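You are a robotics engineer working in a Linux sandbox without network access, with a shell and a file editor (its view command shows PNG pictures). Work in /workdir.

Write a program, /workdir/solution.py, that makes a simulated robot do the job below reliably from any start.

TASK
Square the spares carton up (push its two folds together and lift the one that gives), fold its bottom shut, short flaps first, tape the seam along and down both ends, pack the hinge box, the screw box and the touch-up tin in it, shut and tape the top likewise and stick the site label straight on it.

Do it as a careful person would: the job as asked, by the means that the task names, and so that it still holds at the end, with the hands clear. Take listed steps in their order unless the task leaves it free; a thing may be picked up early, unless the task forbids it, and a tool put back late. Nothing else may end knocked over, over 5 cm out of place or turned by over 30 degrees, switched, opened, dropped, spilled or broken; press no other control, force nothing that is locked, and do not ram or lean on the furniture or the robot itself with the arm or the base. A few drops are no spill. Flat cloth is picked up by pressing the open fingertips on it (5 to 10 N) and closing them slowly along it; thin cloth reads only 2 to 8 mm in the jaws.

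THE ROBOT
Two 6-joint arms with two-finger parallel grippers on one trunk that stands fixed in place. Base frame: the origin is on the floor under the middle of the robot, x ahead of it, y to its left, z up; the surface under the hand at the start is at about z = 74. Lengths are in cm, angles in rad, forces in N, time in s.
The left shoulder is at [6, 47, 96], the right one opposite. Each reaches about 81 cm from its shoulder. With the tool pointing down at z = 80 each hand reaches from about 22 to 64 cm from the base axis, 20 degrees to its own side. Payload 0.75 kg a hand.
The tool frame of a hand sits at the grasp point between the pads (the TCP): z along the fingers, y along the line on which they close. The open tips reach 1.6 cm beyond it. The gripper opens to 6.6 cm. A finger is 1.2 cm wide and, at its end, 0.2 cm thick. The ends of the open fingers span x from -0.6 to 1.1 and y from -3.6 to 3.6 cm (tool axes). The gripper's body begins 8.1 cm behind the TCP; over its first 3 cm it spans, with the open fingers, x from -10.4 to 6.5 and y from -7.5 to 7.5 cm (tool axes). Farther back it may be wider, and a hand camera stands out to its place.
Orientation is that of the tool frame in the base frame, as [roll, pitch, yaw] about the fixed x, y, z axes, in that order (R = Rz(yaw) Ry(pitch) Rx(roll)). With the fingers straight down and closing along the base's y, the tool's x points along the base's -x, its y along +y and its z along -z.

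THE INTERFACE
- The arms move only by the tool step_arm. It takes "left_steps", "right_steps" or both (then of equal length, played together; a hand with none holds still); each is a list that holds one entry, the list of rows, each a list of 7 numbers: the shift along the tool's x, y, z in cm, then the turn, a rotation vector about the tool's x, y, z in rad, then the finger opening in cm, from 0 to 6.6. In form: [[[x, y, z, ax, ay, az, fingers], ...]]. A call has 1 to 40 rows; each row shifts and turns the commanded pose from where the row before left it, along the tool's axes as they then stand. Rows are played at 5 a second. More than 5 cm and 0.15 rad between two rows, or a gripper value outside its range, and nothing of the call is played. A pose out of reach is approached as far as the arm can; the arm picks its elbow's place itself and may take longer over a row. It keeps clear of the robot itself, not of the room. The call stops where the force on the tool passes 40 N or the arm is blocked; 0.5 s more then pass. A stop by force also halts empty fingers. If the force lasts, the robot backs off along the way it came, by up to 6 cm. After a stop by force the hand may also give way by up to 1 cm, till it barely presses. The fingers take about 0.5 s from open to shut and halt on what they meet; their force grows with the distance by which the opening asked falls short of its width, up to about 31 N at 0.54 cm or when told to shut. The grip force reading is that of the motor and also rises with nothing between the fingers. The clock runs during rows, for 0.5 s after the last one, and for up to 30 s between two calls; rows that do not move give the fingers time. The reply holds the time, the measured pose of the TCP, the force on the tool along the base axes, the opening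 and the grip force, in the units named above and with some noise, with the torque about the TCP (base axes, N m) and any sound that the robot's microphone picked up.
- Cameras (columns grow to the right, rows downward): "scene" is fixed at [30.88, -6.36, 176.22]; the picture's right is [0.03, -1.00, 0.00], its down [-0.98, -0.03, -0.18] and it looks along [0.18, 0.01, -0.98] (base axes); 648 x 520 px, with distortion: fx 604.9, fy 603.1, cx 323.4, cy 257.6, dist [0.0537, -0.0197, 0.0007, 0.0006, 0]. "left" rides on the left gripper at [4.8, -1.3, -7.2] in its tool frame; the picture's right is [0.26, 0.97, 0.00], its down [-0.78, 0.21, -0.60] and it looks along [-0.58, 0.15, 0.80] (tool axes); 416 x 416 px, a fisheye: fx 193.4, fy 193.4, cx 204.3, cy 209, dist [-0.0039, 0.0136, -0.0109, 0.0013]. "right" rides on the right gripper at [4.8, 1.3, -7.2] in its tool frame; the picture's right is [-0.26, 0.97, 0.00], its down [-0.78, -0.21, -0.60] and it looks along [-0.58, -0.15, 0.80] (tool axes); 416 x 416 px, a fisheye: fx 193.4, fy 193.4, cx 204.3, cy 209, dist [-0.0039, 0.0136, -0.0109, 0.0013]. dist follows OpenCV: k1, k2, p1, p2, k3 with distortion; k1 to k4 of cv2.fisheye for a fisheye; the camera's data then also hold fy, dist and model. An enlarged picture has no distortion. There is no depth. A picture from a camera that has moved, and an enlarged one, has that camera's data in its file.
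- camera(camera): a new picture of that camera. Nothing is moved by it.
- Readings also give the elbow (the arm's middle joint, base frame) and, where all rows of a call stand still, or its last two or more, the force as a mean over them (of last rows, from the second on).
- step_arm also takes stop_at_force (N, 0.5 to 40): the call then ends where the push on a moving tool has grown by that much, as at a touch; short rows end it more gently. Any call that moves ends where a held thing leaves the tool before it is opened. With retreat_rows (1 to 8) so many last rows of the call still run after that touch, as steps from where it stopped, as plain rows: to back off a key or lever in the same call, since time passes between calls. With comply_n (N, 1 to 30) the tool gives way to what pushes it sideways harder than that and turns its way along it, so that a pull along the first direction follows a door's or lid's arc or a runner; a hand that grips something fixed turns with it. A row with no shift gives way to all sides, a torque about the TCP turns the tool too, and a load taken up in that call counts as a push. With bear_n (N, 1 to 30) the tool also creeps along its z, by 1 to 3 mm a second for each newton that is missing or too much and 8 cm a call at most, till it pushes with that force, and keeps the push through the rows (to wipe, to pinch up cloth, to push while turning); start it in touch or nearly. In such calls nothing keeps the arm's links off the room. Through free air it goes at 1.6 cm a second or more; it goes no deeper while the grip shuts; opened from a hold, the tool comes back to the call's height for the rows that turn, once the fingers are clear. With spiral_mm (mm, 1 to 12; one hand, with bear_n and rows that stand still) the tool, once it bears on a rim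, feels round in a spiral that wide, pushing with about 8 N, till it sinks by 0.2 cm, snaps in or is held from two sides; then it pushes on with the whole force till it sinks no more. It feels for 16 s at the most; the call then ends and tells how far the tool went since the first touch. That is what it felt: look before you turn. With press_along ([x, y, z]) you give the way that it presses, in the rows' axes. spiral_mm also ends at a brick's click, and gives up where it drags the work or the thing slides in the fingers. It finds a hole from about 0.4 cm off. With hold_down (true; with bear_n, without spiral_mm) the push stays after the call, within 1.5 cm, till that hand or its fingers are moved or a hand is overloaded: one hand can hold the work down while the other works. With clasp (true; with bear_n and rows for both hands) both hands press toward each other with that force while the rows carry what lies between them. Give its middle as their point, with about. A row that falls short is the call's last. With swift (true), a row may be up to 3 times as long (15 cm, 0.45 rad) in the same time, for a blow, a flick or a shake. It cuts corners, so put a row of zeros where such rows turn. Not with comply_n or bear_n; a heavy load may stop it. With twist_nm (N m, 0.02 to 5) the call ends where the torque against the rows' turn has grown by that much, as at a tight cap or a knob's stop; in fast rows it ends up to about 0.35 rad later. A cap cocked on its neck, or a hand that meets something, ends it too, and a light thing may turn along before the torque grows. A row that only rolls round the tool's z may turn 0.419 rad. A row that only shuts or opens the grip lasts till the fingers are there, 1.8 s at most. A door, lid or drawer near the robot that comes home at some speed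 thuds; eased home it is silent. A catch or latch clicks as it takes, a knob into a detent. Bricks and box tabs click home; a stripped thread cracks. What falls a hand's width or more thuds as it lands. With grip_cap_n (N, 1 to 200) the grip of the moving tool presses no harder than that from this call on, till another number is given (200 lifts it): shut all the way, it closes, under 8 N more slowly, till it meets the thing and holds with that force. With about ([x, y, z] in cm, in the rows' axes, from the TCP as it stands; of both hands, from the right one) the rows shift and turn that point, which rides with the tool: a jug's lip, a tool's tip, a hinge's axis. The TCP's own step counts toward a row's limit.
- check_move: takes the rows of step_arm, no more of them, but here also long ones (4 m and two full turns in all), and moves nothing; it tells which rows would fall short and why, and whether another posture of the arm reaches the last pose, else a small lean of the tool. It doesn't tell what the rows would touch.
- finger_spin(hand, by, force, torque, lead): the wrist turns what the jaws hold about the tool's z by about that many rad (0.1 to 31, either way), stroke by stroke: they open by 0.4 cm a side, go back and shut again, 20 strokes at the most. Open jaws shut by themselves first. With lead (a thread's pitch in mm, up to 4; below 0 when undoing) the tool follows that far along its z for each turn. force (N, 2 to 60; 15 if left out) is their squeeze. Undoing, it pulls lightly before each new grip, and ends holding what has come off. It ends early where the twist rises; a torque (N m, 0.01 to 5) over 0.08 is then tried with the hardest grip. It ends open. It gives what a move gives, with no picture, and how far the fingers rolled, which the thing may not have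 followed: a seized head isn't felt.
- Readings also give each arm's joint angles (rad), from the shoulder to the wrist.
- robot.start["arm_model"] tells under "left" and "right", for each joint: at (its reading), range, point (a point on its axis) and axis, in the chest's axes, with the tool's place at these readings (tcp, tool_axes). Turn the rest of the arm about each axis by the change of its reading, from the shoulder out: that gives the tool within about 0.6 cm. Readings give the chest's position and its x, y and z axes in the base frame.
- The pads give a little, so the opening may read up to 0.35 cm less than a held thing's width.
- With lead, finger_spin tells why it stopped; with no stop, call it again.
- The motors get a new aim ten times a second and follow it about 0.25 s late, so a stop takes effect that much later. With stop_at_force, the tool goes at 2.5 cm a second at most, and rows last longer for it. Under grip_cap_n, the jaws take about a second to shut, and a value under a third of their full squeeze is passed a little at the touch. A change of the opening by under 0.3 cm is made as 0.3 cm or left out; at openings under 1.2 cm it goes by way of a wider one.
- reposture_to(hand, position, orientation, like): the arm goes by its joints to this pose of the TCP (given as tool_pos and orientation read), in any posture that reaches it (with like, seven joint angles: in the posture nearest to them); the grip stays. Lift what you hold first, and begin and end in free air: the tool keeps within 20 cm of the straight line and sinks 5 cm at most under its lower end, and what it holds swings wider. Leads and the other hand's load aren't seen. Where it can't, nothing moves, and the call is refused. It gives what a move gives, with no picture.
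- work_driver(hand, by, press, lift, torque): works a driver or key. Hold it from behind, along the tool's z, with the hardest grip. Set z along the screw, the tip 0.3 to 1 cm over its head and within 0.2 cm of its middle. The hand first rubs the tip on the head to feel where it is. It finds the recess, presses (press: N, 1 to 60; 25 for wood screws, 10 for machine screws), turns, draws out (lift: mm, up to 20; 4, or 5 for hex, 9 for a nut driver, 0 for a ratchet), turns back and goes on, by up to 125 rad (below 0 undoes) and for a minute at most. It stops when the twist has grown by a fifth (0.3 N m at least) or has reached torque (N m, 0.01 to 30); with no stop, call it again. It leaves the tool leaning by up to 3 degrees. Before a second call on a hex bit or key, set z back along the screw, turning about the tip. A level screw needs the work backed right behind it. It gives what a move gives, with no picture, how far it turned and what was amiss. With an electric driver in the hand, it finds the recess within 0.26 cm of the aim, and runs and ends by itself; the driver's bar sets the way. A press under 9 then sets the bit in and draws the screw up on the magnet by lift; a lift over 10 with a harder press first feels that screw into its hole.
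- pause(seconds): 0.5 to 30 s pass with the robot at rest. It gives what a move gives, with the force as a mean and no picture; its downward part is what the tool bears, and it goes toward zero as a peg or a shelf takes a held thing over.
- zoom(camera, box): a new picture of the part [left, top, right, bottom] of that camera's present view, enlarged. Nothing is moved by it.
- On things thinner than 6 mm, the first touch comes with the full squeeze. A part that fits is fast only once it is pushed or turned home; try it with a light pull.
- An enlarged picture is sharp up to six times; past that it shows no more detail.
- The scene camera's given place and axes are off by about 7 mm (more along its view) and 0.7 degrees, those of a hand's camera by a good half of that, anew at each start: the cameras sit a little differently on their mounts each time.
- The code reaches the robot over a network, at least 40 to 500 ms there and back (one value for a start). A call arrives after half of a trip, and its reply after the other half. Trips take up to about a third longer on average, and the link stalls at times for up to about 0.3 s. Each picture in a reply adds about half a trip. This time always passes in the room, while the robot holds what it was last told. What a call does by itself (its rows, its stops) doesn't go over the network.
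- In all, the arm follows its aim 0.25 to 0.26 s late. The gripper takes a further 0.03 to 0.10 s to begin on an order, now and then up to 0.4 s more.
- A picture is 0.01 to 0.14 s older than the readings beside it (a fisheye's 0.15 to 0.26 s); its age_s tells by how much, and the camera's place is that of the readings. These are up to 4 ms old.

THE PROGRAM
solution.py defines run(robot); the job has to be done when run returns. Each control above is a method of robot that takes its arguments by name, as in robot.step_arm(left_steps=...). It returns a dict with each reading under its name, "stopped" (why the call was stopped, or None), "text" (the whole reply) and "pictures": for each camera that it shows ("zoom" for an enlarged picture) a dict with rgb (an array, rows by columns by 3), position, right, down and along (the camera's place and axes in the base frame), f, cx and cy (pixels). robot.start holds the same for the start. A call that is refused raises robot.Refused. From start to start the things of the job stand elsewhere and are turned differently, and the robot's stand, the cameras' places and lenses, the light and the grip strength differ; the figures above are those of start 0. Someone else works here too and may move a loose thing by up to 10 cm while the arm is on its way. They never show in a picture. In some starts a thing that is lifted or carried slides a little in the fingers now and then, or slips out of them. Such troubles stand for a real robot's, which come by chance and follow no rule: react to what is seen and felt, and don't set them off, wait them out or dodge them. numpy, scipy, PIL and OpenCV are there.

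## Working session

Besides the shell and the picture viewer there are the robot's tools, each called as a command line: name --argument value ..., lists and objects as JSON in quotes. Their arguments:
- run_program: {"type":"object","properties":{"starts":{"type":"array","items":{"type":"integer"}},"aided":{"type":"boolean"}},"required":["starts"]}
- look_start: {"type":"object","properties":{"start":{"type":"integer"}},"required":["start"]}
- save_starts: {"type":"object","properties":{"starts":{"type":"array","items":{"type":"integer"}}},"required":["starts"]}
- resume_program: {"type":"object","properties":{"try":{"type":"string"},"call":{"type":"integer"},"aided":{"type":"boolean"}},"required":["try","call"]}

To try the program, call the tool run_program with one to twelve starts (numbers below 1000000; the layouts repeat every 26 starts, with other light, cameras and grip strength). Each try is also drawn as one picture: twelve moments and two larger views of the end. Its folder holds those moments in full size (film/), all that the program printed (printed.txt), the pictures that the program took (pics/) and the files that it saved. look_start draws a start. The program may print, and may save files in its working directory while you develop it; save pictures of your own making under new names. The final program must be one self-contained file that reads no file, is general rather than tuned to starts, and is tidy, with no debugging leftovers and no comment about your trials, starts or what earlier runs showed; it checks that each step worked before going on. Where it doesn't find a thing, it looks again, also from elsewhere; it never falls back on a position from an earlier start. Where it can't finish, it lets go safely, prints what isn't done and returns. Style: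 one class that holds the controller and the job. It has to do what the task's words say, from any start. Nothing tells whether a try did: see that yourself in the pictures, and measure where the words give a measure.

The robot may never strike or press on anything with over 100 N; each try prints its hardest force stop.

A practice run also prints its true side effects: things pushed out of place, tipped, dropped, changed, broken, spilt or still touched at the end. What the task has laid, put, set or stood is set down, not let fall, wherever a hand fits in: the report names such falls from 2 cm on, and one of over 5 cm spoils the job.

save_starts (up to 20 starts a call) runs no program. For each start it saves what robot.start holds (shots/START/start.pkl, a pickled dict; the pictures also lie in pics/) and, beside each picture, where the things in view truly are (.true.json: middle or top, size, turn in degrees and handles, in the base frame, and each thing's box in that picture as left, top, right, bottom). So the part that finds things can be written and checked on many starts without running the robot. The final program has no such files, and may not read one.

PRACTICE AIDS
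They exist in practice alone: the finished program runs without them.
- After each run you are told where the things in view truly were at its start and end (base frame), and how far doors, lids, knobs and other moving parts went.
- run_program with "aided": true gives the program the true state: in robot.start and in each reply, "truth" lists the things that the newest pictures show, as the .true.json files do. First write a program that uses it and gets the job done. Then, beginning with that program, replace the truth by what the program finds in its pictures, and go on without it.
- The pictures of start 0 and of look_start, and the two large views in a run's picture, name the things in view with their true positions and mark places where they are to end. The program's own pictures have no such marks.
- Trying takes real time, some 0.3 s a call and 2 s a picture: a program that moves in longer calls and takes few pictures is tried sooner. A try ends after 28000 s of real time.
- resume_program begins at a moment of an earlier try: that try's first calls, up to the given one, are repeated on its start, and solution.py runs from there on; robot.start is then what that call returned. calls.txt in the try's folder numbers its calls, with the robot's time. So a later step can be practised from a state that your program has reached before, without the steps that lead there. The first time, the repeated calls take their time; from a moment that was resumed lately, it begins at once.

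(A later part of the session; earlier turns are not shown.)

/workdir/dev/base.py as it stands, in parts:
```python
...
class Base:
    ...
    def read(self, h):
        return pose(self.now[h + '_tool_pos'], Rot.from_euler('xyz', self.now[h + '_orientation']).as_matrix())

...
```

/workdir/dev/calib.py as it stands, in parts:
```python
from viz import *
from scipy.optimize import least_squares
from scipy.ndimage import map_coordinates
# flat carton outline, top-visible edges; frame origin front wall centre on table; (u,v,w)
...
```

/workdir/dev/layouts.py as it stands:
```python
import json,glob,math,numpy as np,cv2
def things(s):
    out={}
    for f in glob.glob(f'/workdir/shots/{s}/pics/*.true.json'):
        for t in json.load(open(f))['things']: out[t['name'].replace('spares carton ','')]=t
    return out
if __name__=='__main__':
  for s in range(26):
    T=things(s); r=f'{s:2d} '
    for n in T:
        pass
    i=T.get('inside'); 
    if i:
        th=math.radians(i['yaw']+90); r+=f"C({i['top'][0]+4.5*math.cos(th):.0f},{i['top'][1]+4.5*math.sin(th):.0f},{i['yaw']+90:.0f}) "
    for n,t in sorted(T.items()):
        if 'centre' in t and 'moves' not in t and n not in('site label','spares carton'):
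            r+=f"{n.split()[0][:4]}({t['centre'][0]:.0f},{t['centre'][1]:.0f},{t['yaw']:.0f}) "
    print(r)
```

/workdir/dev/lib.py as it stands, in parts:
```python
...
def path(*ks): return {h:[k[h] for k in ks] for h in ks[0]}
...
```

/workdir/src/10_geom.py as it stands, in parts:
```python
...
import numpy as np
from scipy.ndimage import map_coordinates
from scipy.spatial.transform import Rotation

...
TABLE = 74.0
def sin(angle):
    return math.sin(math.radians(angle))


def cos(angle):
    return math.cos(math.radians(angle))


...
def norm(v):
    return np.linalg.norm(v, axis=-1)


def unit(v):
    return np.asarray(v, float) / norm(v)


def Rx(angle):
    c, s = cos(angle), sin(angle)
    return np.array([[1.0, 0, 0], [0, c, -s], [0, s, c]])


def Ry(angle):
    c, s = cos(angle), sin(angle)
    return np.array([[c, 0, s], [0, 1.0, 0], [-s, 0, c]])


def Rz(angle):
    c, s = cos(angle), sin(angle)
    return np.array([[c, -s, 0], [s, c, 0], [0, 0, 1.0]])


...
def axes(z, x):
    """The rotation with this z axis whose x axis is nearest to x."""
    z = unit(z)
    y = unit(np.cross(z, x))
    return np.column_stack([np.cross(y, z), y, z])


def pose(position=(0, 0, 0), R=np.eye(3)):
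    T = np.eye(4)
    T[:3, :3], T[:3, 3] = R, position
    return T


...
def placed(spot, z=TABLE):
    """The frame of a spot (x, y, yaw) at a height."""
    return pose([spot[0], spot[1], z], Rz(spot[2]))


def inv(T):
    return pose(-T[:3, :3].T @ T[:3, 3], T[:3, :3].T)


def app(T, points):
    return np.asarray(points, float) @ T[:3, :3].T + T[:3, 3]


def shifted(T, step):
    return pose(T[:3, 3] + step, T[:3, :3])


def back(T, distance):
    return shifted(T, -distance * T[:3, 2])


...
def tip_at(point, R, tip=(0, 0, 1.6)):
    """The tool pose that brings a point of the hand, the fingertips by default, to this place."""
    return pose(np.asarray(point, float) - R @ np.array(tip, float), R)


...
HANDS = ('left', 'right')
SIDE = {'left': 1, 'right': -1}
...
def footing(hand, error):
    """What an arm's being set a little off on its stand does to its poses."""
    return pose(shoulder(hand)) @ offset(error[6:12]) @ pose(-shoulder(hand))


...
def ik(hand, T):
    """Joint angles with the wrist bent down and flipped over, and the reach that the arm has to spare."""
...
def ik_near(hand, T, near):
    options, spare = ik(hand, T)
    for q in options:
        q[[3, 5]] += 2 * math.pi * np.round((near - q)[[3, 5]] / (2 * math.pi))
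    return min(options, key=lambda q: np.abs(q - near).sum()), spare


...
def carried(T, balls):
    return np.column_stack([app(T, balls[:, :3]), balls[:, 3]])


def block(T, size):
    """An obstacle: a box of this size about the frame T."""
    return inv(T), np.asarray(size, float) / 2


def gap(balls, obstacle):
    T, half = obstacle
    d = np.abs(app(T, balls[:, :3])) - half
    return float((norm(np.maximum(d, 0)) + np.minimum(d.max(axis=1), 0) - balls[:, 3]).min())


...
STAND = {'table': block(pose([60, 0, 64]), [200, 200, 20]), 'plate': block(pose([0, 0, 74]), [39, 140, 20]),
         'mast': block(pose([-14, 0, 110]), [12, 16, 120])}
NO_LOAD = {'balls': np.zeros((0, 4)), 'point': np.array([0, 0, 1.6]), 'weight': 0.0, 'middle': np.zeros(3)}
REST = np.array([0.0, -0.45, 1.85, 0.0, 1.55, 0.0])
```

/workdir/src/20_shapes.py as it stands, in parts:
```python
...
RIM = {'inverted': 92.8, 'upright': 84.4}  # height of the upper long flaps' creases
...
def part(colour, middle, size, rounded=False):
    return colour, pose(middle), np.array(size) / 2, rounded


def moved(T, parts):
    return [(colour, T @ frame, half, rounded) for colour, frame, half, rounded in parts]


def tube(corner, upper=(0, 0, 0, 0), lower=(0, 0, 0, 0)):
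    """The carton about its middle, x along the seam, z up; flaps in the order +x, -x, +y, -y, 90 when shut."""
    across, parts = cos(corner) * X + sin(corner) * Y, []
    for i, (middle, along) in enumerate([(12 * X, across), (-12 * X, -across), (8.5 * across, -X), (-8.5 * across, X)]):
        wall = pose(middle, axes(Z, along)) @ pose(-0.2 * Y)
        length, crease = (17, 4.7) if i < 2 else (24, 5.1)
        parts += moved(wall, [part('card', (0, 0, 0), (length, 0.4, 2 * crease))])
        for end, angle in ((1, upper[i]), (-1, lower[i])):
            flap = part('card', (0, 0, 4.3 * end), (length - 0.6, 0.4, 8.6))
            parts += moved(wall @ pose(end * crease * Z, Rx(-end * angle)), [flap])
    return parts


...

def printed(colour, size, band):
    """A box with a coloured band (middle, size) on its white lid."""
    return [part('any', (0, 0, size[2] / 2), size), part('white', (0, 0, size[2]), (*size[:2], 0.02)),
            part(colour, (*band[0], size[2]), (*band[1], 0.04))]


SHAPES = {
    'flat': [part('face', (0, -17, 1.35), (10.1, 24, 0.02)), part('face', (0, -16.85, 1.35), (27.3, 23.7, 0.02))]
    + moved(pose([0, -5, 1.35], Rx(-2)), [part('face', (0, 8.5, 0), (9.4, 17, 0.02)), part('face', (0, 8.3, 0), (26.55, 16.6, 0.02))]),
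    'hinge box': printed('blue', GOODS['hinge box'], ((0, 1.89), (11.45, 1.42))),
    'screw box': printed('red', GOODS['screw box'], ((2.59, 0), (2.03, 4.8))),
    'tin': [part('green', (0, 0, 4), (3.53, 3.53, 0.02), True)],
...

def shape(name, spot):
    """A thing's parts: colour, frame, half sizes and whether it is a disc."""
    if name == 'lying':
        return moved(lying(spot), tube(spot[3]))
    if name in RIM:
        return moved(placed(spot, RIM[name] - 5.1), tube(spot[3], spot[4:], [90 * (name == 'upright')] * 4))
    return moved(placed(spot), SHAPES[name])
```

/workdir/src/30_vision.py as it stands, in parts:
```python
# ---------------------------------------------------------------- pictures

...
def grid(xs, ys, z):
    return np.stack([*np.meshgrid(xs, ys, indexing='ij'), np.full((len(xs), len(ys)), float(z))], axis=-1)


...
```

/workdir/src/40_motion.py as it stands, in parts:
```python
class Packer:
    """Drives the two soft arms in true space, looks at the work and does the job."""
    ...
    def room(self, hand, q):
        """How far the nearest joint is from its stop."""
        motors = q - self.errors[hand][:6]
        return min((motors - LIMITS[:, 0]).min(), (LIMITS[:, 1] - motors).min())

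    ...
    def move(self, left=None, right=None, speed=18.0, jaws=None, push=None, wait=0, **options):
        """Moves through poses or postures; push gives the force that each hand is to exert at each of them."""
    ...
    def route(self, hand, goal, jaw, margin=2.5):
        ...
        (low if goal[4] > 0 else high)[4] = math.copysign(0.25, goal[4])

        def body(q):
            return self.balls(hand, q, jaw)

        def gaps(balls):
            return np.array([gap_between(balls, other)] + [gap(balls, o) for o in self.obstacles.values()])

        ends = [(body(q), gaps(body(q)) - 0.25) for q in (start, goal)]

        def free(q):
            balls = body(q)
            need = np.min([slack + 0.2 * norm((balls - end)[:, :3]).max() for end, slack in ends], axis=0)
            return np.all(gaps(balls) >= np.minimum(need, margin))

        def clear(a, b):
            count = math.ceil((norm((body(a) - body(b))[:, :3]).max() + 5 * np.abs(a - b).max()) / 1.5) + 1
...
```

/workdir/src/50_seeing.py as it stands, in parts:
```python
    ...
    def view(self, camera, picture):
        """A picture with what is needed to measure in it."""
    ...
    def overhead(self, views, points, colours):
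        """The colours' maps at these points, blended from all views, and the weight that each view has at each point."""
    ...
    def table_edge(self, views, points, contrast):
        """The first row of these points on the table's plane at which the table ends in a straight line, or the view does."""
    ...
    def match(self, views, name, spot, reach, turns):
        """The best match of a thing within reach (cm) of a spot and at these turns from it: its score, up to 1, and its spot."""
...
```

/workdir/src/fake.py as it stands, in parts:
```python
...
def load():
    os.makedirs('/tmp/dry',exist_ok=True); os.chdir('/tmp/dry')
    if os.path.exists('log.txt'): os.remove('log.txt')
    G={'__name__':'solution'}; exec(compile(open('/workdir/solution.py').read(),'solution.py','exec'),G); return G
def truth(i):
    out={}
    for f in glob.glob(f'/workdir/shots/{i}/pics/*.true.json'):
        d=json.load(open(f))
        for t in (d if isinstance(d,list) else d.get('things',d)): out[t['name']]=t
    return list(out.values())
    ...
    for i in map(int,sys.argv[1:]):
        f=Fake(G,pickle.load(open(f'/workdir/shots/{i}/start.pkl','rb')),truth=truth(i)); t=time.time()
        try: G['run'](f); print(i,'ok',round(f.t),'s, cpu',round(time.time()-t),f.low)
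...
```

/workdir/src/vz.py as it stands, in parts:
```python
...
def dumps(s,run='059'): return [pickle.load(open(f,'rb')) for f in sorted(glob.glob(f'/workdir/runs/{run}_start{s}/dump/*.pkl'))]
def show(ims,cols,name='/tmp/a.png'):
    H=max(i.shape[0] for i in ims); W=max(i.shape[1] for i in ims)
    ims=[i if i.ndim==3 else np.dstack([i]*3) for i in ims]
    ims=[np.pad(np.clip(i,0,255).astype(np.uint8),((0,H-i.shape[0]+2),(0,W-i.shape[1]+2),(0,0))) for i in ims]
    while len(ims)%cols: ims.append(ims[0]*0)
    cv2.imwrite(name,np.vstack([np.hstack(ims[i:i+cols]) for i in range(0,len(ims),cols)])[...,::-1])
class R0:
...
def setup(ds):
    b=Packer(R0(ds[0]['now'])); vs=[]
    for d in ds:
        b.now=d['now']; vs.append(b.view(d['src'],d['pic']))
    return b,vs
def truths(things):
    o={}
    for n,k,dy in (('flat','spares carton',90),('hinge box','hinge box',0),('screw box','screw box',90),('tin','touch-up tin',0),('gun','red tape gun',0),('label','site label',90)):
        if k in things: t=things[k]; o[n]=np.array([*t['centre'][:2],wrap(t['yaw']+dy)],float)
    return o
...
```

View /workdir/start0/pics/000_scene.png

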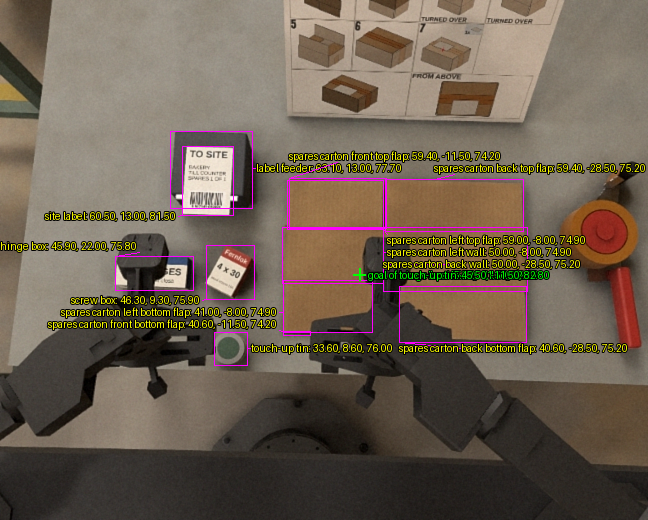

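```bash
cd /workdir && python3 - <<'E'
import sys; sys.path.insert(0,'dev')
from layouts import things
for s in (9,11,19,23):
    T=things(s)
    for n,t in T.items():
        if 'cart' in n and n!='spares carton': print(s,n,{k:v for k,v in t.items() if k not in('box',)})
T=things(0)
for n in ('hinge box','label feeder','site label','spares carton','inside'): print(T.get(n))
E
cut -c1-190 runs/049_start26/log.txt | tail -32; cut -c1-170 runs/014_start26/log.txt | tail -14
```

```text
9 carton leaflet {'name': 'carton leaflet', 'centre': [74.9, -10.0, 87.3], 'size': [42.0, 19.3, 26.5], 'yaw': -90.0, 'tilt': 0, 'foot_top_z': [74.0, 100.5]}
11 carton leaflet {'name': 'carton leaflet', 'centre': [70.5, -26.5, 87.3], 'size': [42.0, 19.3, 26.5], 'yaw': -92.0, 'tilt': 0, 'foot_top_z': [74.0, 100.5]}
19 carton leaflet {'name': 'carton leaflet', 'centre': [76.7, -30.9, 87.3], 'size': [42.0, 19.3, 26.5], 'yaw': -83.0, 'tilt': 0, 'foot_top_z': [74.0, 100.5]}
23 carton leaflet {'name': 'carton leaflet', 'centre': [83.9, -24.9, 87.3], 'size': [42.0, 19.3, 26.5], 'yaw': -94.0, 'tilt': 0, 'foot_top_z': [74.0, 100.5]}
{'name': 'hinge box', 'centre': [45.9, 22.0, 75.8], 'size': [11.5, 5.2, 3.6], 'yaw': -91.0, 'tilt': 0, 'foot_top_z': [74.0, 77.6], 'box': [194, 178, 260, 225]}
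{'name': 'label feeder', 'centre': [63.1, 13.0, 77.7], 'size': [12.0, 11.8, 7.5], 'yaw': -90.0, 'tilt': 0, 'foot_top_z': [74.0, 81.5], 'box': [133, 226, 195, 287]}
{'name': 'site label', 'centre': [60.5, 13.0, 81.5], 'size': [7.6, 11.4, 0.0], 'yaw': -90.0, 'tilt': 0, 'foot_top_z': [81.4, 81.6], 'box': [143, 240, 188, 281]}
None
{'name': 'spares carton inside', 'top': [45.5, -11.5, 82.8], 'size': [22.8, 15.8], 'yaw': -90.0}
[178] a30 f0 roller e,c,z 15.1 -0.4 -1.0  F [ 0. -1. -1.] w2.18
  NOTE 179 heard: rip
[179] a28 f5 roller e,c,z 13.5 -0.2 -0.7  F [ 4. -0.  0.] w2.18
  NOTE 180 heard: rip
[180] a28 f5 roller e,c,z 13.4 -0.2 -2.2  F [ 6. -0. -1.] w2.18
[181] a28 f5 roller e,c,z 13.2 -0.3 -3.6  F [ 5. -1. -1.] w2.2
  NOTE 182 heard: rip
[182] a28 f5 roller e,c,z 13.2 -0.3 -5.0  F [ 5. -2. -1.] w2.2
[183] a28 f5 roller e,c,z 13.2 -0.3 -6.6  F [ 6. -1. -0.] w2.2
[184] a28 f5 roller e,c,z 13.2 -0.3 -8.1  F [ 5. -2.  0.] w2.2
[185] down roller e,c,z 13.2 -0.3 -8.1  F [ 5. -2.  0.] w2.2 in gun frame: centre [0.2 0.7 0.7] handle [-9.2 -0.8  0.5] age 0
  tight down right {'mast': -1.3}
saved g4 call 185
[186] a35 f5 roller e,c,z 13.2 -0.5 -8.1  F [  6.  -5. -10.] w2.21
[187] a41 f5 roller e,c,z 13.0 -0.5 -8.1  F [ 6. -6. -8.] w2.22
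[188] a47 f5 roller e,c,z 13.3 -0.2 -7.8  F [ 8. -5. -7.] w2.22
[189] a53 f5 roller e,c,z 14.1 -0.1 -7.6  F [10. -6. -4.] w2.22
[190] a59 f5 roller e,c,z 14.8 0.1 -7.4  F [12. -4. -1.] w2.22
[191] tipped roller e,c,z 14.8 0.1 -7.4  F [12. -4. -1.] w2.22 in gun frame: centre [0.2 0.5 0.8] handle [-9.2 -0.8  0.4] age 0
[192] a55 f0 roller e,c,z 15.6 -0.3 -8.3  F [-2.  5. -2.] w2.22
[193] a50 f0 roller e,c,z 17.1 -0.4 -8.3  F [-2.  4. -2.] w2.22
[194] a50 f0 roller e,c,z 19.1 -0.5 -8.4  F [-2.  5. -1.] w2.22
  NOTE 195 heard: snap
[195] a50 f0 roller e,c,z 21.0 -0.6 -8.3  F [-3.  5. -2.] w2.22
[196] a70 f0 roller e,c,z 10.1 -0.5 4.5  F [-1. -1. -8.] w2.22
[197] off roller e,c,z 10.1 -0.5 4.5  F [-1. -1. -8.] w2.22 in gun frame: centre [0.2 0.5 0.8] handle [-9.3 -0.9  0.5] age 0
  tight off left {'arm': 1.4}
  tight off right {'arm': 1.4}
saved g5 call 197
[25] down L p[44.9  4.5 75.8] e[-0.2  0.   0.7] F[-12.  13.  16.] w3.86 R p[ 40.4 -40.9  75.5] e[-0.  -0.3  0.3] F[-12.  -2.  18.] w3.88
[26] down L p[45.   4.4 75.9] e[0.7 0.9 0.8] F[-4.  8. 17.] w3.86 R p[ 40.7 -40.9  77.1] e[ 0.3 -0.3  0.4] F[ 4.  0. -4.] w4.0
--- w 0.3
[28] push L p[45.6  4.8 75.8] e[1.3 1.2 0.7] F[-1. 10. 16.] w4.0 R p[ 41.9 -38.6  75.9] e[ 0.8 -4.  -0.1] F[ -9. -21.  11.] w4.04
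      fbf=0.0 lbf=0.0 rbf=-0.0 btf=0.0 ftf=0.0 ltf=0.0 rtf=-0.0 bw=178.0 lw=2.0 rw=2.0 | spares carton [44.2, -8.4, 74.2] y-96.0 t0 | inside [39.8, -8.0, 82.9] y-96.0 tNo
[30] lift L p[45.6  4.8 75.8] e[1.3 1.3 0.7] F[-3. 10. 14.] w3.98 R p[ 42.2 -38.5  77.6] e[ 1.1 -3.8  0.2] F[  2. -19.  -4.] w4.01
      bbf=0.0 fbf=0.0 lbf=0.0 rbf=-0.0 btf=0.0 ftf=0.2 ltf=0.0 rtf=-0.0 bw=172.2 lw=7.8 rw=7.8 | spares carton [44.3, -8.4, 74.2] y-96.0 t0 | inside [39.9, -8.0, 82.9] y-
saved s2 call 31
```

```bash
cd /workdir/src && cat > /tmp/te.py <<'E'
exec(open('/workdir/src/vz.py').read())
ims=[]
for s in (46,38):
    ds=dumps(s); b,vs=setup(ds); b.errors,b.spots=pickle.load(open(f'/tmp/cal3{s}.pkl','rb'))
    pts=grid(np.arange(39,19,-.25),np.arange(-60,30,.5),TABLE)
    e=b.table_edge(vs,pts,.07); print(s,e,b.s.round(2)[:50],b.spots['flat'])
    m,w=b.overhead(vs,grid(np.arange(75,15,-.2),np.arange(50,-70,-.2),TABLE),['rgb']); ims.append(m['rgb']*150)
show(ims,2)
E
python3 /tmp/te.py
```

```text
46 [ 30.25 -60.    74.  ] [0.   0.   0.01 0.01 0.01 0.01 0.01 0.01 0.01 0.02 0.01 0.02 0.02 0.02 0.01 0.   0.   0.   0.   0.01 0.01 0.01 0.01 0.   0.   0.   0.01 0.01 0.01 0.01 0.01 0.03 0.15 0.29 0.42 0.38 0.23 0.11 0.04 0.01 0.01 0.01 0.01
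 0.01 0.01 0.   0.   0.   0.   0.  ] [50.09 -6.9  -0.67]
38 [ 35. -60.  74.] [0.   0.   0.   0.   0.01 0.01 0.01 0.   0.   0.   0.   0.01 0.01 0.1  0.44 0.66 0.71 0.58 0.22 0.1  0.03 0.02 0.01 0.01 0.01 0.01 0.01 0.   0.   0.   0.   0.01 0.01 0.   0.   0.   0.   0.   0.01 0.01 0.   0.01 0.01
 0.01 0.01 0.01 0.   0.   0.01 0.01] [ 54.45 -19.87  -1.37]
```

View /tmp/a.png

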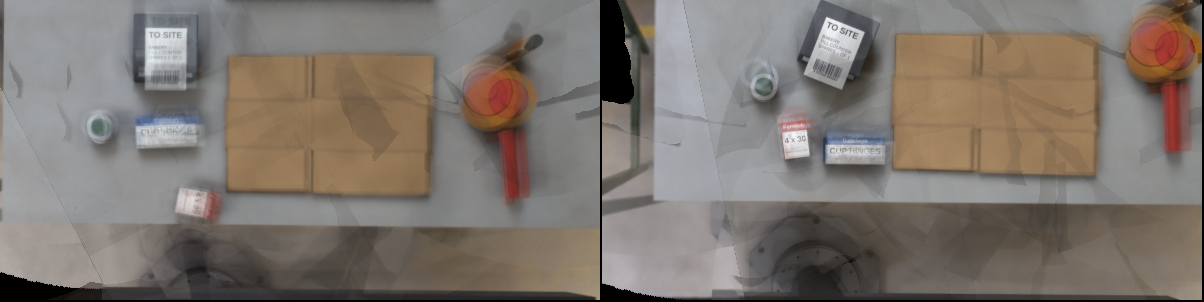

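```bash
cd /workdir/src
python3 - <<'E'
s=open('20_shapes.py').read()
a=s.index("def tube("); b=s.index("def printed(")
s=s[:a]+'''def wall(rim, i, corner=90):
    """A wall's frame at the rim: x along it, y inward, z up. In the rim's frame, x along the seam, the walls stand at +x, -x, +y, -y."""
    across = cos(corner) * X + sin(corner) * Y
    middle, along = [(12 * X, across), (-12 * X, -across), (8.5 * across, -X), (-8.5 * across, X)][i]
    return rim @ pose(middle, axes(Z, along)) @ pose(-0.2 * Y)


def flap(rim, i, angle, corner=90):
    """The frame of a wall's upper flap, z from the crease to the tip; it is shut at 90."""
    return wall(rim, i, corner) @ pose(-0.4 * Z * (i < 2), Rx(-angle))


def tube(corner, upper=(0, 0, 0, 0), lower=0):
    parts = []
    for i in range(4):
        length, crease = (17, 4.7) if i < 2 else (24, 5.1)
        middle = wall(pose(-5.1 * Z), i, corner)
        parts += moved(middle, [part('card', (0, 0, 0), (length, 0.4, 2 * crease))])
        for end, angle in ((1, upper[i]), (-1, lower)):
            parts += moved(middle @ pose(end * crease * Z, Rx(-end * angle)), [part('card', (0, 0, 4.3 * end), (length - 0.6, 0.4, 8.6))])
    return parts


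def hull(rim, top, bottom, corner=90):
    """Points all over the carton's walls between two heights from the rim."""
    sheet = np.array([(a, 0, z) for a in np.linspace(-1, 1, 6) for z in np.linspace(bottom, top, 6)])
    return np.vstack([app(wall(rim, i, corner), sheet * [8.7 if i < 2 else 12.2, 1, 1]) for i in range(4)])


def lying(spot):
    """The bottom's rim as the carton lies on a long wall; the spot is that wall's, yaw along the tube, then the corner angle."""
    return placed(spot) @ pose([-5.1, -8.5 * cos(spot[3]), 0.4 + 8.5 * sin(spot[3])], np.column_stack([Y, -Z, -X]))


'''+s[b:]
s=s.replace("""        return moved(placed(spot, RIM[name] - 5.1), tube(spot[3], spot[4:], [90 * (name == 'upright')] * 4))
    return moved(placed(spot), SHAPES[name])
""","""        return moved(placed(spot, RIM[name]), tube(spot[3], spot[4:], 90 * (name == 'upright')))
    return moved(placed(spot), SHAPES[name])


def bulk(name, spot):
    """The room that a thing takes up, as an obstacle."""
    frame = placed(spot)
    if name in BULK:
        low, high = np.array(BULK[name])
    else:
        signs = np.array(list(itertools.product((-1, 1), repeat=3)))
        corners = np.vstack([app(inv(frame) @ p[1], signs * p[2]) for p in shape(name, spot)])
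        low, high = corners.min(axis=0) * [1, 1, 0], corners.max(axis=0)
    return block(frame @ pose((low + high) / 2), high - low)
""")
s=s.replace("""

def shape(name, spot):""","""BULK = {'gun': ((-15.3, -6.4, 0), (15.4, 6.3, 5.8)), 'leaflet': ((0, -21, 0), (19, 21, 26.5)), 'tin': ((-2.4, -2.4, 0), (2.4, 2.4, 4))}


def shape(name, spot):""")
open('20_shapes.py','w').write(s)
E
cat > 25_scripts.py <<'E'

# ---------------------------------------------------------------- the moves
#
# A script is a list of steps. A step holds the arguments of Packer.move. With 'free' its hand finds its own way
# to the pose; 'carton' gives points that the carton passes through.

GRIP = pose([-3.4, -1.75, 2.3], np.diag([1.0, -1, -1]))  # the hand on the gun's handle, in the gun's frame
ROLLER = np.array([14.1, -5.2, 3.1])
GUN_BALLS = np.array([(3.65, 0.9, 2.9, 6), (10.5, -2.5, 2.9, 2.9), (14.1, -5.2, 1.5, 1.4), (14.1, -5.2, 4.7, 1.4), (-13.5, -1.75, 2.8, 1.9)])
FLAP_OF = {'left': 0, 'right': 1}  # the short flap next to each hand while the seam runs across


def both(make, *values):
    """The poses of both hands for each of the values."""
    return {hand: [make(hand, value) for value in values] for hand in HANDS}


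def unloaded(*hands):
    return {hand: np.zeros(3) for hand in hands}


def opened(width, hands=HANDS):
    return {hand: width for hand in hands}


def pinching(frame, along, out, lean, side=1):
    """The hand with a flap between its pads, leaning along the crease."""
    return frame @ pose([along, 0, out], axes(-Z * cos(lean) - X * sin(lean), side * X))


def nudging(rim, i, angle, along=0, lean=45, swing=0, out=6.5):
    """The hand with its fingertips on the outside of a flap."""
    R = wall(rim, i)[:3, :3] @ Rz(swing) @ axes(Y * sin(lean) - Z * cos(lean), -Y)
    return tip_at(app(flap(rim, i, angle), [along, -0.2, out]), R, (0.6 * np.clip((angle + lean - 90) / 20, -1, 1), 0, 1.6))


def at_fold(spot, hand, across, up, lean, corner=-0.6):
    """The hand beside the lying carton, leaning away from it, with a corner of its fingertips at this place."""
    inward = -SIDE[hand] * Y
    return placed(spot) @ tip_at([0, across, up], axes(inward * sin(lean) - Z * cos(lean), inward), (corner, 0, 1.6))


def flat_points(spot):
    return hull(lying([*spot[:3], 2]), 8.6, -18.8, 2)


def dragging(start, end):
    """Presses on the flat carton and draws it along."""
    def pressing(spot, up):
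        return tip_at(app(placed(spot), [-2, -11, up]), axes(unit([0.2, 0.15, -1]), -X))
    return [dict(right=pressing(start, 6), jaws={'right': 6.6}, free=True),
            dict(right=[pressing(start, 1.3)] * 2, push={'right': [0 * Z, -12 * Z]}, speed=6),
            dict(right=pressing(end, 1.3), speed=6, carton=flat_points(end)),
            dict(right=[pressing(end, 1.3), pressing(end, 6)], push=unloaded('right'))]


def shifting(start, end):
    """Takes the flat carton by its two folds and slides it."""
    def beside(hand, spot, away, up):
        return at_fold(spot, hand, -8.5 + SIDE[hand] * (21.6 + away), up, 20)
    way = np.linspace(start[:3], end[:3], 4)
    return [dict(left=beside('left', start, 1.5, 6), jaws={'left': 5}, free=True),
            dict(right=beside('right', start, 1.5, 6), jaws={'right': 5}, free=True),
            dict(both(lambda hand, away: beside(hand, start, away, 0.1), 1.5, 0), speed=6),
            dict(push={hand: -5 * SIDE[hand] * Rz(start[2])[:, 1] for hand in HANDS}),
            dict(both(lambda hand, spot: beside(hand, spot, 0, 0.1), *way), speed=7, carton=np.vstack([flat_points(s) for s in way])),
            dict(push=unloaded(*HANDS)),
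            dict(both(lambda hand, up: beside(hand, end, 1.5, up), 0.5, 7))]


def levering(spot, height, force):
    """Pushes the flat carton's folds together and lifts the right one."""
    across = Rz(spot[2])[:, 1]
    return [dict(left=at_fold(spot, 'left', 14.2, 6, 20), jaws={'left': 4}, free=True),
            dict(right=at_fold(spot, 'right', -31.5, 6, 28), jaws={'right': 4}, free=True),
            dict(left=at_fold(spot, 'left', 14.2, 1.5, 20), right=at_fold(spot, 'right', -31.5, 1.5, 28), speed=10),
            dict(left=at_fold(spot, 'left', 14.2, -0.5, 20), right=at_fold(spot, 'right', -31.5, -0.4, 28), speed=3),
            dict(left=at_fold(spot, 'left', 12.9, -0.5, 20), right=at_fold(spot, 'right', -31.3, height + 0.4, 28), speed=3),
            dict(right=at_fold(spot, 'right', -30, height, 28), speed=3),
            dict(push={'left': -force * across, 'right': force * across}, wait=1),
            dict(right=at_fold(spot, 'right', -30, height + 1.5, 28), speed=3),
            dict(left=at_fold(spot, 'left', 12.9, -0.4, 20), right=at_fold(spot, 'right', -28.6, 3.9, 28, 0.6),
                 push={'left': -2 * across, 'right': 3 * across}, speed=3)]


def raising(spot):
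    """Swings the right fold up and far beyond square, as the card springs back."""
    def arc(angle, radius, press, lean=28):
        return at_fold(spot, 'right', -12 - radius * cos(angle) + press * sin(angle), 0.4 + radius * sin(angle) + press * cos(angle), lean, 0.6)
    return [dict(left=at_fold(spot, 'left', 13, -0.2, 40), right=arc(25, 16.6, -0.15), push=unloaded(*HANDS), speed=4),
            dict(right=[arc(angle, 16.4, -0.3) for angle in (35, 45, 60, 75, 90)], speed=6),
            dict(left=[at_fold(spot, 'left', 15, 1, 40), at_fold(spot, 'left', 30, 19, 30)]),
            dict(right=[arc(angle, 16.7, 0.2 * (angle > 120)) for angle in range(100, 141, 10)], speed=7,
                 carton=np.vstack([hull(lying([*spot[:3], angle]), 8.6, -18.8, angle) for angle in (110, 135)])),
            dict(right=[arc(angle, 15, 0.6, 28 if angle > 110 else 45) for angle in range(135, 59, -15)], speed=8),
            dict(right=shifted(arc(60, 18, -2, 45), 8 * Z))]


def standing_up(spot, turn, end):
    """Pinches the short bottom flaps of the lying carton and stands it on its top flaps; turn is where it turns (x, y, lift)."""
    def hands(hand, rim, angle):
        return pinching(flap(rim, FLAP_OF[hand], angle), 2.5 * SIDE[hand], 6, -38 * SIDE[hand], SIDE[hand])

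    def first(hand, away):
        place = app(flap(lying(spot), FLAP_OF[hand], 0, spot[3]), [2.5 * SIDE[hand], 0, 6])
        return back(pose(place, hands(hand, square, 0)[:3, :3]), away)

    def turned(angle):
        x, y, yaw = np.array([turn[0], turn[1], end[2] - 90]) + max(0, 1 - angle / 45) * (middle - [turn[0], turn[1], end[2] - 90])
        height = TABLE + 2 + 13.7 * sin(angle) + 8.9 * cos(angle) + turn[2] * sin(angle)
        return pose([x, y, height], Rz(yaw) @ Ry(angle)) @ pose(-5.1 * X, np.column_stack([Y, -Z, -X]))

    middle = np.r_[app(lying(spot), -5.1 * Z)[:2], spot[2]]
    square, down = lying([*middle, 90]), placed(end, RIM['inverted'] + 0.1)
    way = [turned(angle) for angle in range(15, 91, 15)] + [shifted(down, 1.2 * Z)]
    return [dict(left=first('left', 6), jaws={'left': 3.5}, free=True), dict(right=first('right', 6), jaws={'right': 3.5}, free=True),
            dict(both(first, 0), speed=6),
            dict(jaws=opened(0), wait=3, grip_cap_n=200, holding=HANDS),
            dict(both(lambda hand, rim: hands(hand, rim, -10), turned(0)), speed=5),
            dict(both(lambda hand, rim: hands(hand, rim, -20), *way), speed=10, carton=np.vstack([hull(rim, 8.6, -18.8) for rim in way])),
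            dict(both(lambda hand, angle: hands(hand, down, angle), -20, -5), speed=4, rests=hull(down, 0, 0)),
            dict(jaws=opened(4), wait=3),
            dict(both(lambda hand, away: back(hands(hand, down, -5), away), 7))]


def creasing(rim, deepest):
    """Bends both short flaps in so far that they stay nearly shut."""
    def hands(hand, angle, out=6.5):
        return nudging(rim, FLAP_OF[hand], angle, lean=float(np.interp(angle, (0, 90, 135), (35, 26, 23))), out=out)
    return [dict(left=hands('left', -30, 9), jaws={'left': 3}, free=True), dict(right=hands('right', -30, 9), jaws={'right': 3}, free=True),
            dict(both(hands, -20, *np.linspace(0, deepest, 10)), speed=10),
            dict(both(hands, *np.linspace(deepest - 15, 50, 5)), speed=10),
            dict(both(lambda hand, away: shifted(hands(hand, 50), away * (SIDE[hand] * rim[:3, 0] + Z)), 6))]


def carrying(state, start, end, lift):
    """Moves the carton by its upright long flaps."""
    def hands(hand, spot, up=0.0, away=0):
        return back(pinching(flap(placed(spot, RIM[state] + up), 2 + (hand == 'left'), 0), 4, 6.5, 35 if hand == 'left' else 10), away)
    way, bottom = np.linspace(start[:3], end[:3], 5), TABLE - RIM[state]
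    return [dict(left=hands('left', start, 0, 6), jaws={'left': 4}, free=True), dict(right=hands('right', start, 0, 6), jaws={'right': 4}, free=True),
            dict(both(hands, start), speed=8),
            dict(jaws=opened(0), wait=3, grip_cap_n=200, holding=HANDS),
            dict(both(lambda hand, spot: hands(hand, spot, lift), *way), speed=10,
                 carton=np.vstack([hull(placed(spot, RIM[state]), 8.6, bottom) for spot in way[1:]])),
            dict(both(lambda hand, spot: hands(hand, spot, 0.1), end), speed=4, rests=hull(placed(end), 0, 0)),
            dict(jaws=opened(3.5), wait=3),
            dict(both(lambda hand, away: hands(hand, end, 0, away), 6))]


def tucking(rim, rest):
    """The right hand's spread fingers hold both short flaps down while the left hand folds the left long flap over them."""
    def pinch(angle):
        return pinching(flap(rim, 3, angle), 9.5, 6.3, 65)

    def wedge(up):
        return rim @ tip_at([0, 1.5, up], axes(-Z, Y))
    flare = (8.95 - 8.6 * sin(rest)) / math.tan(math.radians(21))
    return [dict(left=back(pinch(0), 6), jaws={'left': 4}, free=True), dict(right=wedge(10), jaws={'right': 3.5}, free=True),
            dict(left=pinch(0), speed=8),
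            dict(jaws={'left': 0}, wait=3, grip_cap_n=200, holding=['left']),
            dict(right=wedge(8.6 * cos(rest) - 0.4 - flare), speed=8),
            dict(jaws={'right': 6.6}, wait=4),
            dict(right=wedge(-flare - 0.9), speed=3),
            dict(left=[pinch(angle) for angle in (10, 20, 30, 40)], push={'left': -5 * Z}, speed=5),
            dict(jaws={'right': 3}, push={'left': -2.5 * Z}, wait=2),
            dict(right=wedge(11), speed=10),
            dict(right=nudging(rim, 2, -25, 1, out=9), jaws={'right': 0}, free=True),
            dict(left=[pinch(angle) for angle in (55, 65, 75)], push={'left': -2.5 * Z}, speed=6),
            dict(left=[pinch(angle) for angle in (55, 40)], push=unloaded('left'), speed=6),
            dict(jaws={'left': 3}, wait=3),
            dict(left=back(pinch(40), 6))]


def closing(rim):
    """Folds both long flaps down and leaves the left hand's spread fingers holding them."""
    def left(*angles):
        return [nudging(rim, 3, angle, swing=35) for angle in angles]

    def right(*angles):
        return [nudging(rim, 2, angle, 1) for angle in angles]

    def straddle(angle):
        return tip_at(app(flap(rim, 3, angle), [5, -0.3, 6.3]) + 2.45 * across, rim[:3, :3] @ axes(-X - Z, -Z), (0.6, 0, 1.6))
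    across = rim[:3, 1]
    return [dict(left=left(-5)[0], jaws={'left': 0}, free=True), dict(right=right(-25)[0], jaws={'right': 0}, free=True),
            dict(left=left(15, 30, 45, 60, 75, 90), right=right(-20, -10, -3, 3, 5, 5), speed=6),
            dict(push={'left': -22 * Z}),
            dict(right=right(20, 35, 50, 65, 80, 90), speed=6,
                 push={'right': [-a * across - b * Z for a, b in ((6, 2), (6, 4), (5, 6), (3, 8), (1, 9), (0, 18))],
                       'left': [a * across - 22 * Z for a in (3, 3, 3, 2, 0, 0)]}),
            dict(left=left(75, 60, 35, 15), push=unloaded('left'), speed=8),
            dict(left=[shifted(left(15)[0], 4 * Z), shifted(straddle(30), 6 * Z), straddle(30)], jaws={'left': 4.6}),
            dict(left=[straddle(angle) for angle in (50, 65, 80, 90)], speed=6,
                 push={'left': [a * across - b * Z for a, b in ((1, 1), (2, 4), (1, 8), (0, 12))]}),
            dict(right=back(right(90)[0], 8), push={'right': 0 * Z, 'left': -26 * Z})]


def taping(rim, grip):
    """Rolls the gun up the far end, along the seam and down the near end; the left hand keeps the carton still."""
    def rolling(*marks):
        poses = [rim @ tip_at([e, 0, z], axes(Y, -X * cos(slope) - Z * sin(slope)), ROLLER) @ grip for e, z, slope, _ in marks]
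        return dict(right=poses, push={'right': [rim[:3, :3] @ mark[3] for mark in marks]}, speed=4)
    hold = nudging(rim, 3, 90, 3, swing=10, out=2)
    corner = [(-12.4 - 1.2 * cos(a), 0.3 + 1.2 * sin(a), 86, 4 * (X * cos(a) - Z * sin(a))) for a in (30, 60, 90)]
    return [dict(right=rolling((-16, -7, 90, 0 * X))['right'], free=True, load=gun_load(grip)),
            rolling((-13.6, -7, 90, 0 * X), (-13.6, -7, 90, 5 * X)),
            dict(rolling((-13.6, 0, 88, 5 * X)), sound='rip'),
            dict(rolling(*corner, (-4, 1.5, 84, -4 * Z)), sound='rip'),
            dict(push=unloaded('left')),
            dict(left=[shifted(hold, 6 * Z + 3 * rim[:3, 0]), shifted(hold, 2 * Z), hold], jaws={'left': 0}, speed=10),
            dict(push={'left': -24 * Z}),
            dict(rolling((4, 1.5, 65, -4 * Z), (12.4, 1.5, 42, -4 * Z), (14.5, 1.5, 35, -Z), (15, 0, 32, 0 * Z)), sound='rip'),
            dict(rolling((13.6, 0, 30, -5 * X), (13.6, -6.5, 30, -5 * X)), sound='rip'),
            dict(rolling((16, -6.5, 45, 0 * X), (21.5, -6, 52, 0 * X)), sound='snap'),
            dict(right=rolling((19, 3, 60, 0 * X))['right']),
            dict(push=unloaded('left')), dict(left=back(hold, 7))]


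def gun_load(grip):
    held = inv(grip)
    return {'balls': carried(held, GUN_BALLS), 'point': app(held, ROLLER), 'weight': 3.5, 'middle': app(held, [2, 0, 2.9])}


def clasping(hand, pivot, roll, slope, away=0.0):
    """The hand against a long wall of the shut carton, which is rolled about the line between the hands."""
    inward = SIDE[hand] * Y
    return pivot @ pose(R=Ry(roll)) @ tip_at(-inward * (8.9 + away + 0.6 * abs(sin(slope))), axes(inward * cos(slope) - Z * sin(slope), Z))


def sliding(start, end):
    """Slides the shut, inverted carton between both hands."""
    def hands(hand, spot, away=0):
        return clasping(hand, placed(spot, RIM['inverted'] - 6), 0, 35, away)
    way = np.linspace(start[:3], end[:3], 3)
    return [dict(left=hands('left', start, 3), jaws={'left': 5.5}, free=True), dict(right=hands('right', start, 3), jaws={'right': 5.5}, free=True),
            dict(both(hands, start), speed=5),
            dict(push={hand: 4 * SIDE[hand] * Rz(start[2])[:, 1] for hand in HANDS}),
            dict(both(hands, *way), speed=5, carton=hull(placed(end), 18.8, 0), rests=hull(placed(end), 0, 0)),
            dict(push=unloaded(*HANDS)),
            dict(both(lambda hand, away: hands(hand, end, away), 3))]


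def flipping(start, end):
    """Clasps the inverted carton by its long walls and turns it over in the air."""
    def rolled(hand, roll, height=94.0, away=0):
        return clasping(hand, placed(end, height), roll, 8 * cos(roll), away)
    pivot, rolls = placed(start, RIM['inverted'] - 7), range(0, 181, 15)
    swept = [hull(placed(end, 94) @ pose(R=Ry(roll)) @ pose(7 * Z), 0, -18.8) for roll in rolls[::2]]
    return [dict(left=clasping('left', pivot, 0, 8, 2.5), jaws={'left': 5.5}, free=True),
            dict(right=clasping('right', pivot, 0, 8, 2.5), jaws={'right': 5.5}, free=True),
            dict(both(lambda hand, away: clasping(hand, pivot, 0, 8, away), 0), speed=5),
            dict(push={hand: 9 * SIDE[hand] * pivot[:3, 1] for hand in HANDS}),
            dict(both(lambda hand, up: clasping(hand, shifted(pivot, up * Z), 0, 8), 3.3), speed=8),
            dict(both(rolled, *rolls), speed=10, carton=np.vstack(swept)),
            dict(both(lambda hand, height: rolled(hand, 180, height), 84, 81.2), speed=6, rests=hull(placed(end), 0, 0), carton=hull(placed(end), 19, 0)),
            dict(push=unloaded(*HANDS)),
            dict(both(lambda hand, away: rolled(hand, 180, 82, away), 3), speed=6)]


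def labelling(rim):
    """Lays the label, which hangs from the left hand, on the lid, and presses it down with the right."""
    def lay(e, z):
        return rim @ pose([e, -4.2, z], axes(-X * cos(20) - Z * sin(20), -Y))

    def dab(e, z):
        return rim @ tip_at([e, -4.3, z], axes(-Z * cos(25) - Y * sin(25), Y))

    def press(e):
        return [dict(right=dab(e, 2), speed=8), dict(right=[dab(e, 0.2)] * 2, push={'right': [0 * Z, -8 * Z]}, speed=3, wait=1)]

    def lift(e):
        return [dict(right=dab(e, 2), push=unloaded('right'), speed=5)]
    return [dict(left=lay(3.9, 11), free=True), dict(left=lay(3.9, 7), speed=6),
            dict(left=[lay(3.9, 5.5), lay(4.9, 3.5), lay(5.5, 1.2)], speed=3),
            dict(right=dab(-4, 6), jaws={'right': 0}, free=True),
            *press(-4), *lift(-4), *press(-1.5), *lift(-1.5), *press(1),
            dict(left=lay(5.5, 1.8), jaws={'left': 1.4}, wait=2),
            dict(left=lay(9, 1.8), speed=2), dict(left=lay(14, 4), speed=6),
            *lift(1), *press(4.2), *lift(4.2), dict(right=dab(4.2, 8))]

E
cat > 45_planning.py <<'E'

    # ------------------------------------------------------------ planning

    def trace(self, script):
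        """Follows a script on paper: the postures for its free steps, what each pose has to spare (cm) and the balls that it sweeps."""
        postures, spares, swept = {}, [], []
        for hand in HANDS:
            runs, jaw, load = [], self.jaw[hand], self.load[hand]
            for number, step in enumerate(script):
                jaw, poses = step.get('jaws', {}).get(hand, jaw), step.get(hand, [])
                for T in [poses] if isinstance(poses, np.ndarray) else poses:
                    load = step.get('load', load)
                    if step.get('free') or not runs:
                        runs.append((number, []))
                    runs[-1][1].append((inv(footing(hand, self.errors[hand])) @ T, jaw, load))
            for number, run in runs:
                qs, spare = self.chain(hand, [T for T, _, _ in run], 0)
                if min(spare) < 1:
                    qs, spare = max((qs, spare), self.chain(hand, [T for T, _, _ in run], 1), key=lambda option: np.minimum(option[1], 1).sum())
                postures[number], spares = qs[0], spares + spare
                swept += [self.balls(hand, q, jaw, load) for q, (_, jaw, load) in zip(qs, run)]
        for points in (step['carton'] for step in script if 'carton' in step):
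            swept.append(np.column_stack([points, np.zeros(len(points))]))
        return postures, spares, swept

    def chain(self, hand, poses, flipped):
        qs, spare = [ik(hand, poses[0])[0][flipped]], []
        for T in poses:
            q, reach = ik_near(hand, T, qs[-1])
            qs.append(q)
            spare.append(min(reach, 20 * self.room(hand, q) - 0.5, (-20 if flipped else 20) * q[4] - 3))
        return qs[1:], spare

    def margins(self, script, names):
        """All that a script has to spare: in reach, from these obstacles and on the table's top."""
        _, spares, swept = self.trace(script)
        starts, balls = np.cumsum([0] + [len(b) for b in swept[:-1]]), np.vstack(swept)
        clear = np.min([gaps(balls, self.obstacles[name]) for name in names if name in self.obstacles], axis=0)
        support = [step['rests'][:, 0].min() - self.edges[0] + 4.5 for step in script if 'rests' in step]
        return np.r_[spares, np.minimum.reduceat(clear, starts), support]

    def arrange(self, script, usual, scale):
        """The values near the usual ones that leave the script most room, and the least that it then has to spare."""
        def shortfalls(change):
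            return np.r_[np.maximum(0, 2.5 - self.margins(script(usual + change * scale), FIXED)) ** 1.5, 0.1 * change]
        usual, scale = np.array(usual, float), np.array(scale, float)
        change = least_squares(lambda x: shortfalls(x - 1), np.ones(len(usual)), diff_step=0.02, x_scale=2, xtol=0.02, ftol=0.01, max_nfev=15).x - 1
        return usual + change * scale, self.margins(script(usual + change * scale), FIXED).min()
E
python3 - <<'E'
s=open('10_geom.py').read()
s=s.replace('''def gap(balls, obstacle):
    T, half = obstacle
    d = np.abs(app(T, balls[:, :3])) - half
    return float((norm(np.maximum(d, 0)) + np.minimum(d.max(axis=1), 0) - balls[:, 3]).min())
''','''def gaps(balls, obstacle):
    T, half = obstacle
    d = np.abs(app(T, balls[:, :3])) - half
    return norm(np.maximum(d, 0)) + np.minimum(d.max(axis=1), 0) - balls[:, 3]


def gap(balls, obstacle):
    return float(gaps(balls, obstacle).min())
''').replace("from scipy.ndimage import map_coordinates\n","from scipy.optimize import least_squares\n")
s=s.replace("""         'mast': block(pose([-14, 0, 110]), [12, 16, 120])}""","""         'mast': block(pose([-14, 0, 110]), [12, 16, 120])}
FIXED = ('plate', 'label', 'leaflet', 'gun')  # what the work has to keep clear of""")
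open('10_geom.py','w').write(s)
s=open('40_motion.py').read()
s=s.replace("def gaps(balls):","def distances(balls):").replace("gaps(body(q))","distances(body(q))").replace("np.all(gaps(balls)","np.all(distances(balls)")
open('40_motion.py','w').write(s)
E
cat > /tmp/edges.py <<'E'
exec(open('/workdir/src/vz.py').read())
import json
out={}
for i in range(26):
    st=pickle.load(open(f'/workdir/shots/{i}/start.pkl','rb')); T={}
    for f in glob.glob(f'/workdir/shots/{i}/pics/*.true.json'):
        for t in json.load(open(f))['things']: T[t['name']]=t
    b=Packer(R0(st)); vs=[b.view(c,st['pictures'][c]) for c in ('scene','left','right')]
    sp=truths(T)
    if 'flat' not in sp:
        t=T['spares carton inside']; yaw=t['yaw']+90; sp['flat']=np.r_[(np.array(t['top'])+4.5*Rz(yaw)[:,0])[:2],yaw]
    b.spots=sp
    f=b.table_edge(vs[:1],grid(np.arange(39,19,-.25),np.arange(-60,30,.5),TABLE),.07)[0]
    l=b.table_edge(vs[:1],grid(np.arange(f+2,72,.5),np.arange(24,50,.25),TABLE).swapaxes(0,1),.2)[1]
    if 'gun' not in sp: sp['gun']=b.match(vs,'gun',np.array([49,-55,0.]),20,range(-45,60,6))[1]
    if 'label' not in sp: t=T['label feeder']; yaw=t['yaw']+90; sp['label']=np.r_[(np.array(t['centre'])-2.6*Rz(yaw)[:,0])[:2],yaw]
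    sp['leaflet']=b.match(vs[:1],'leaflet',np.array([68,-20,0.]),18,range(-20,20,2))[1]
    out[i]=(sp,(f,l)); print(i,f,l,*[f'{k[:4]}{v.round(0)}' for k,v in sp.items() if k in('flat','gun','label','leaflet')],len(sp))
pickle.dump(out,open('/workdir/layouts.pkl','wb'))
E
python3 /tmp/edges.py
```

```text
0 30.25 45.5 labe[60. 13.  0.] flat[ 50. -12.   0.] gun[ 51. -52.   9.] leaf[ 76. -19.   0.] 7
1 23.75 30.0 labe[56. 23.  0.] flat[45. -2.  0.] gun[ 45. -44.   9.] leaf[ 69. -11.   0.] 7
2 25.25 48.0 flat[ 36. -10.   8.] labe[54. 22. -6.] gun[ 45. -49.  27.] leaf[ 65. -14.   2.] 7
3 25.5 49.75 flat[ 42.  -7. -12.] labe[ 56.  18. -14.] gun[ 47. -48.  -9.] leaf[ 69. -17. -10.] 7
4 24.25 49.25 flat[ 44. -11.  15.] labe[59. 15. -7.] gun[ 56. -47.   9.] leaf[75. -4. -8.] 7
5 25.0 41.0 flat[ 37. -19.   2.] labe[52. 13.  3.] gun[ 51. -57.  21.] leaf[ 63. -13.  -2.] 7
6 25.0 48.75 flat[ 39. -19.  27.] gun[ 42. -60.   6.] labe[60. 10.  0.] leaf[ 69. -27.  16.] 7
7 24.25 43.25 labe[56. 13.  0.] flat[ 48. -14.  -9.] gun[ 45. -55.   9.] leaf[ 70. -22.   0.] 7
8 23.75 49.5 flat[45. -9. 19.] labe[54. 15. -1.] gun[ 44. -49.   3.] leaf[ 67. -23.  -2.] 7
9 38.25 49.75 flat[ 43.  -4. -16.] labe[50. 23.  0.] gun[ 41. -44.   9.] leaf[ 65. -11.   0.] 7
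10 38.25 44.75 labe[56. 13.  0.] flat[ 45. -12.   0.] gun[ 44. -53.   9.] leaf[ 69. -20.   0.] 7
11 26.25 42.5 labe[63.  5. 35.] flat[ 44. -16. -12.] gun[ 57. -56.  -3.] leaf[ 62. -26.  -2.] 7
12 36.5 40.0 flat[ 55. -20.  -1.] labe[ 63.   5. -21.] gun[ 62. -60.   3.] leaf[ 83. -23. -10.] 7
13 35.75 49.75 flat[ 46. -10.  14.] labe[61. 14.  6.] gun[ 61. -43.  27.] leaf[ 83.  -3. -10.] 7
14 24.25 44.0 flat[44. -7. -1.] labe[56. 13.  0.] gun[ 45. -54.   3.] leaf[ 70. -21.   0.] 7
15 38.25 44.0 gun[ 46. -48.  31.] labe[ 62.  17. -19.] flat[47. -8.  5.] leaf[ 65. -23.  -2.] 7
16 38.25 45.0 flat[ 33. -15.  37.] gun[ 40. -57.  16.] labe[56. 10. 32.] leaf[ 71. -12.  -4.] 7
17 38.25 44.75 flat[ 44. -12.  -4.] labe[60. 12. -9.] gun[ 44. -58.   9.] leaf[ 76. -10.   8.] 7
18 24.75 48.5 flat[ 41. -12.  36.] labe[58. 20. -5.] gun[ 44. -54.  -3.] leaf[ 71. -10.   8.] 7
19 35.5 40.0 gun[ 43. -57.   0.] labe[52.  8.  8.] flat[ 37. -19. -16.] leaf[ 68. -34.   8.] 7
20 32.25 49.0 labe[60. 18.  0.] flat[50. -6.  0.] gun[ 53. -48.   9.] leaf[ 77. -15.   2.] 7
21 25.25 39.75 gun[ 46. -58.   5.] labe[56.  8.  0.] flat[ 45. -16.   0.] leaf[ 71. -26.   0.] 7
22 23.5 49.75 flat[41. -4.  4.] labe[ 54.  27. -13.] gun[ 44. -43.   3.] leaf[75. -2. -2.] 7
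23 26.75 29.25 labe[56.  1. -5.] flat[ 52. -27. -36.] gun[ 55. -69.   9.] leaf[ 76. -26.  -4.] 7
24 34.0 48.25 flat[46. -7. 11.] labe[65. 19.  0.] gun[ 56. -48.  -3.] leaf[ 78. -10. -10.] 7
25 29.5 41.0 labe[57. 16.  5.] flat[ 52. -18.   6.] gun[ 49. -61.  -9.] leaf[ 75. -18. -12.] 7  File "<stdin>", line 40
    ""","""        return moved(placed(spot, RIM[name]), tube(spot[3], spot[4:], 90 * (name == 'upright')))
        ^^^^^^^^^^^^^^^^^^^^^^^^^^^^^^^^^^^^^^^^^^^^^^^^^^^^^^^^^^^^^^^^^^^^^^^^^^^^^^^^^^^^^^^^^^^^^^^^^^^
SyntaxError: invalid syntax. Perhaps you forgot a comma?
```

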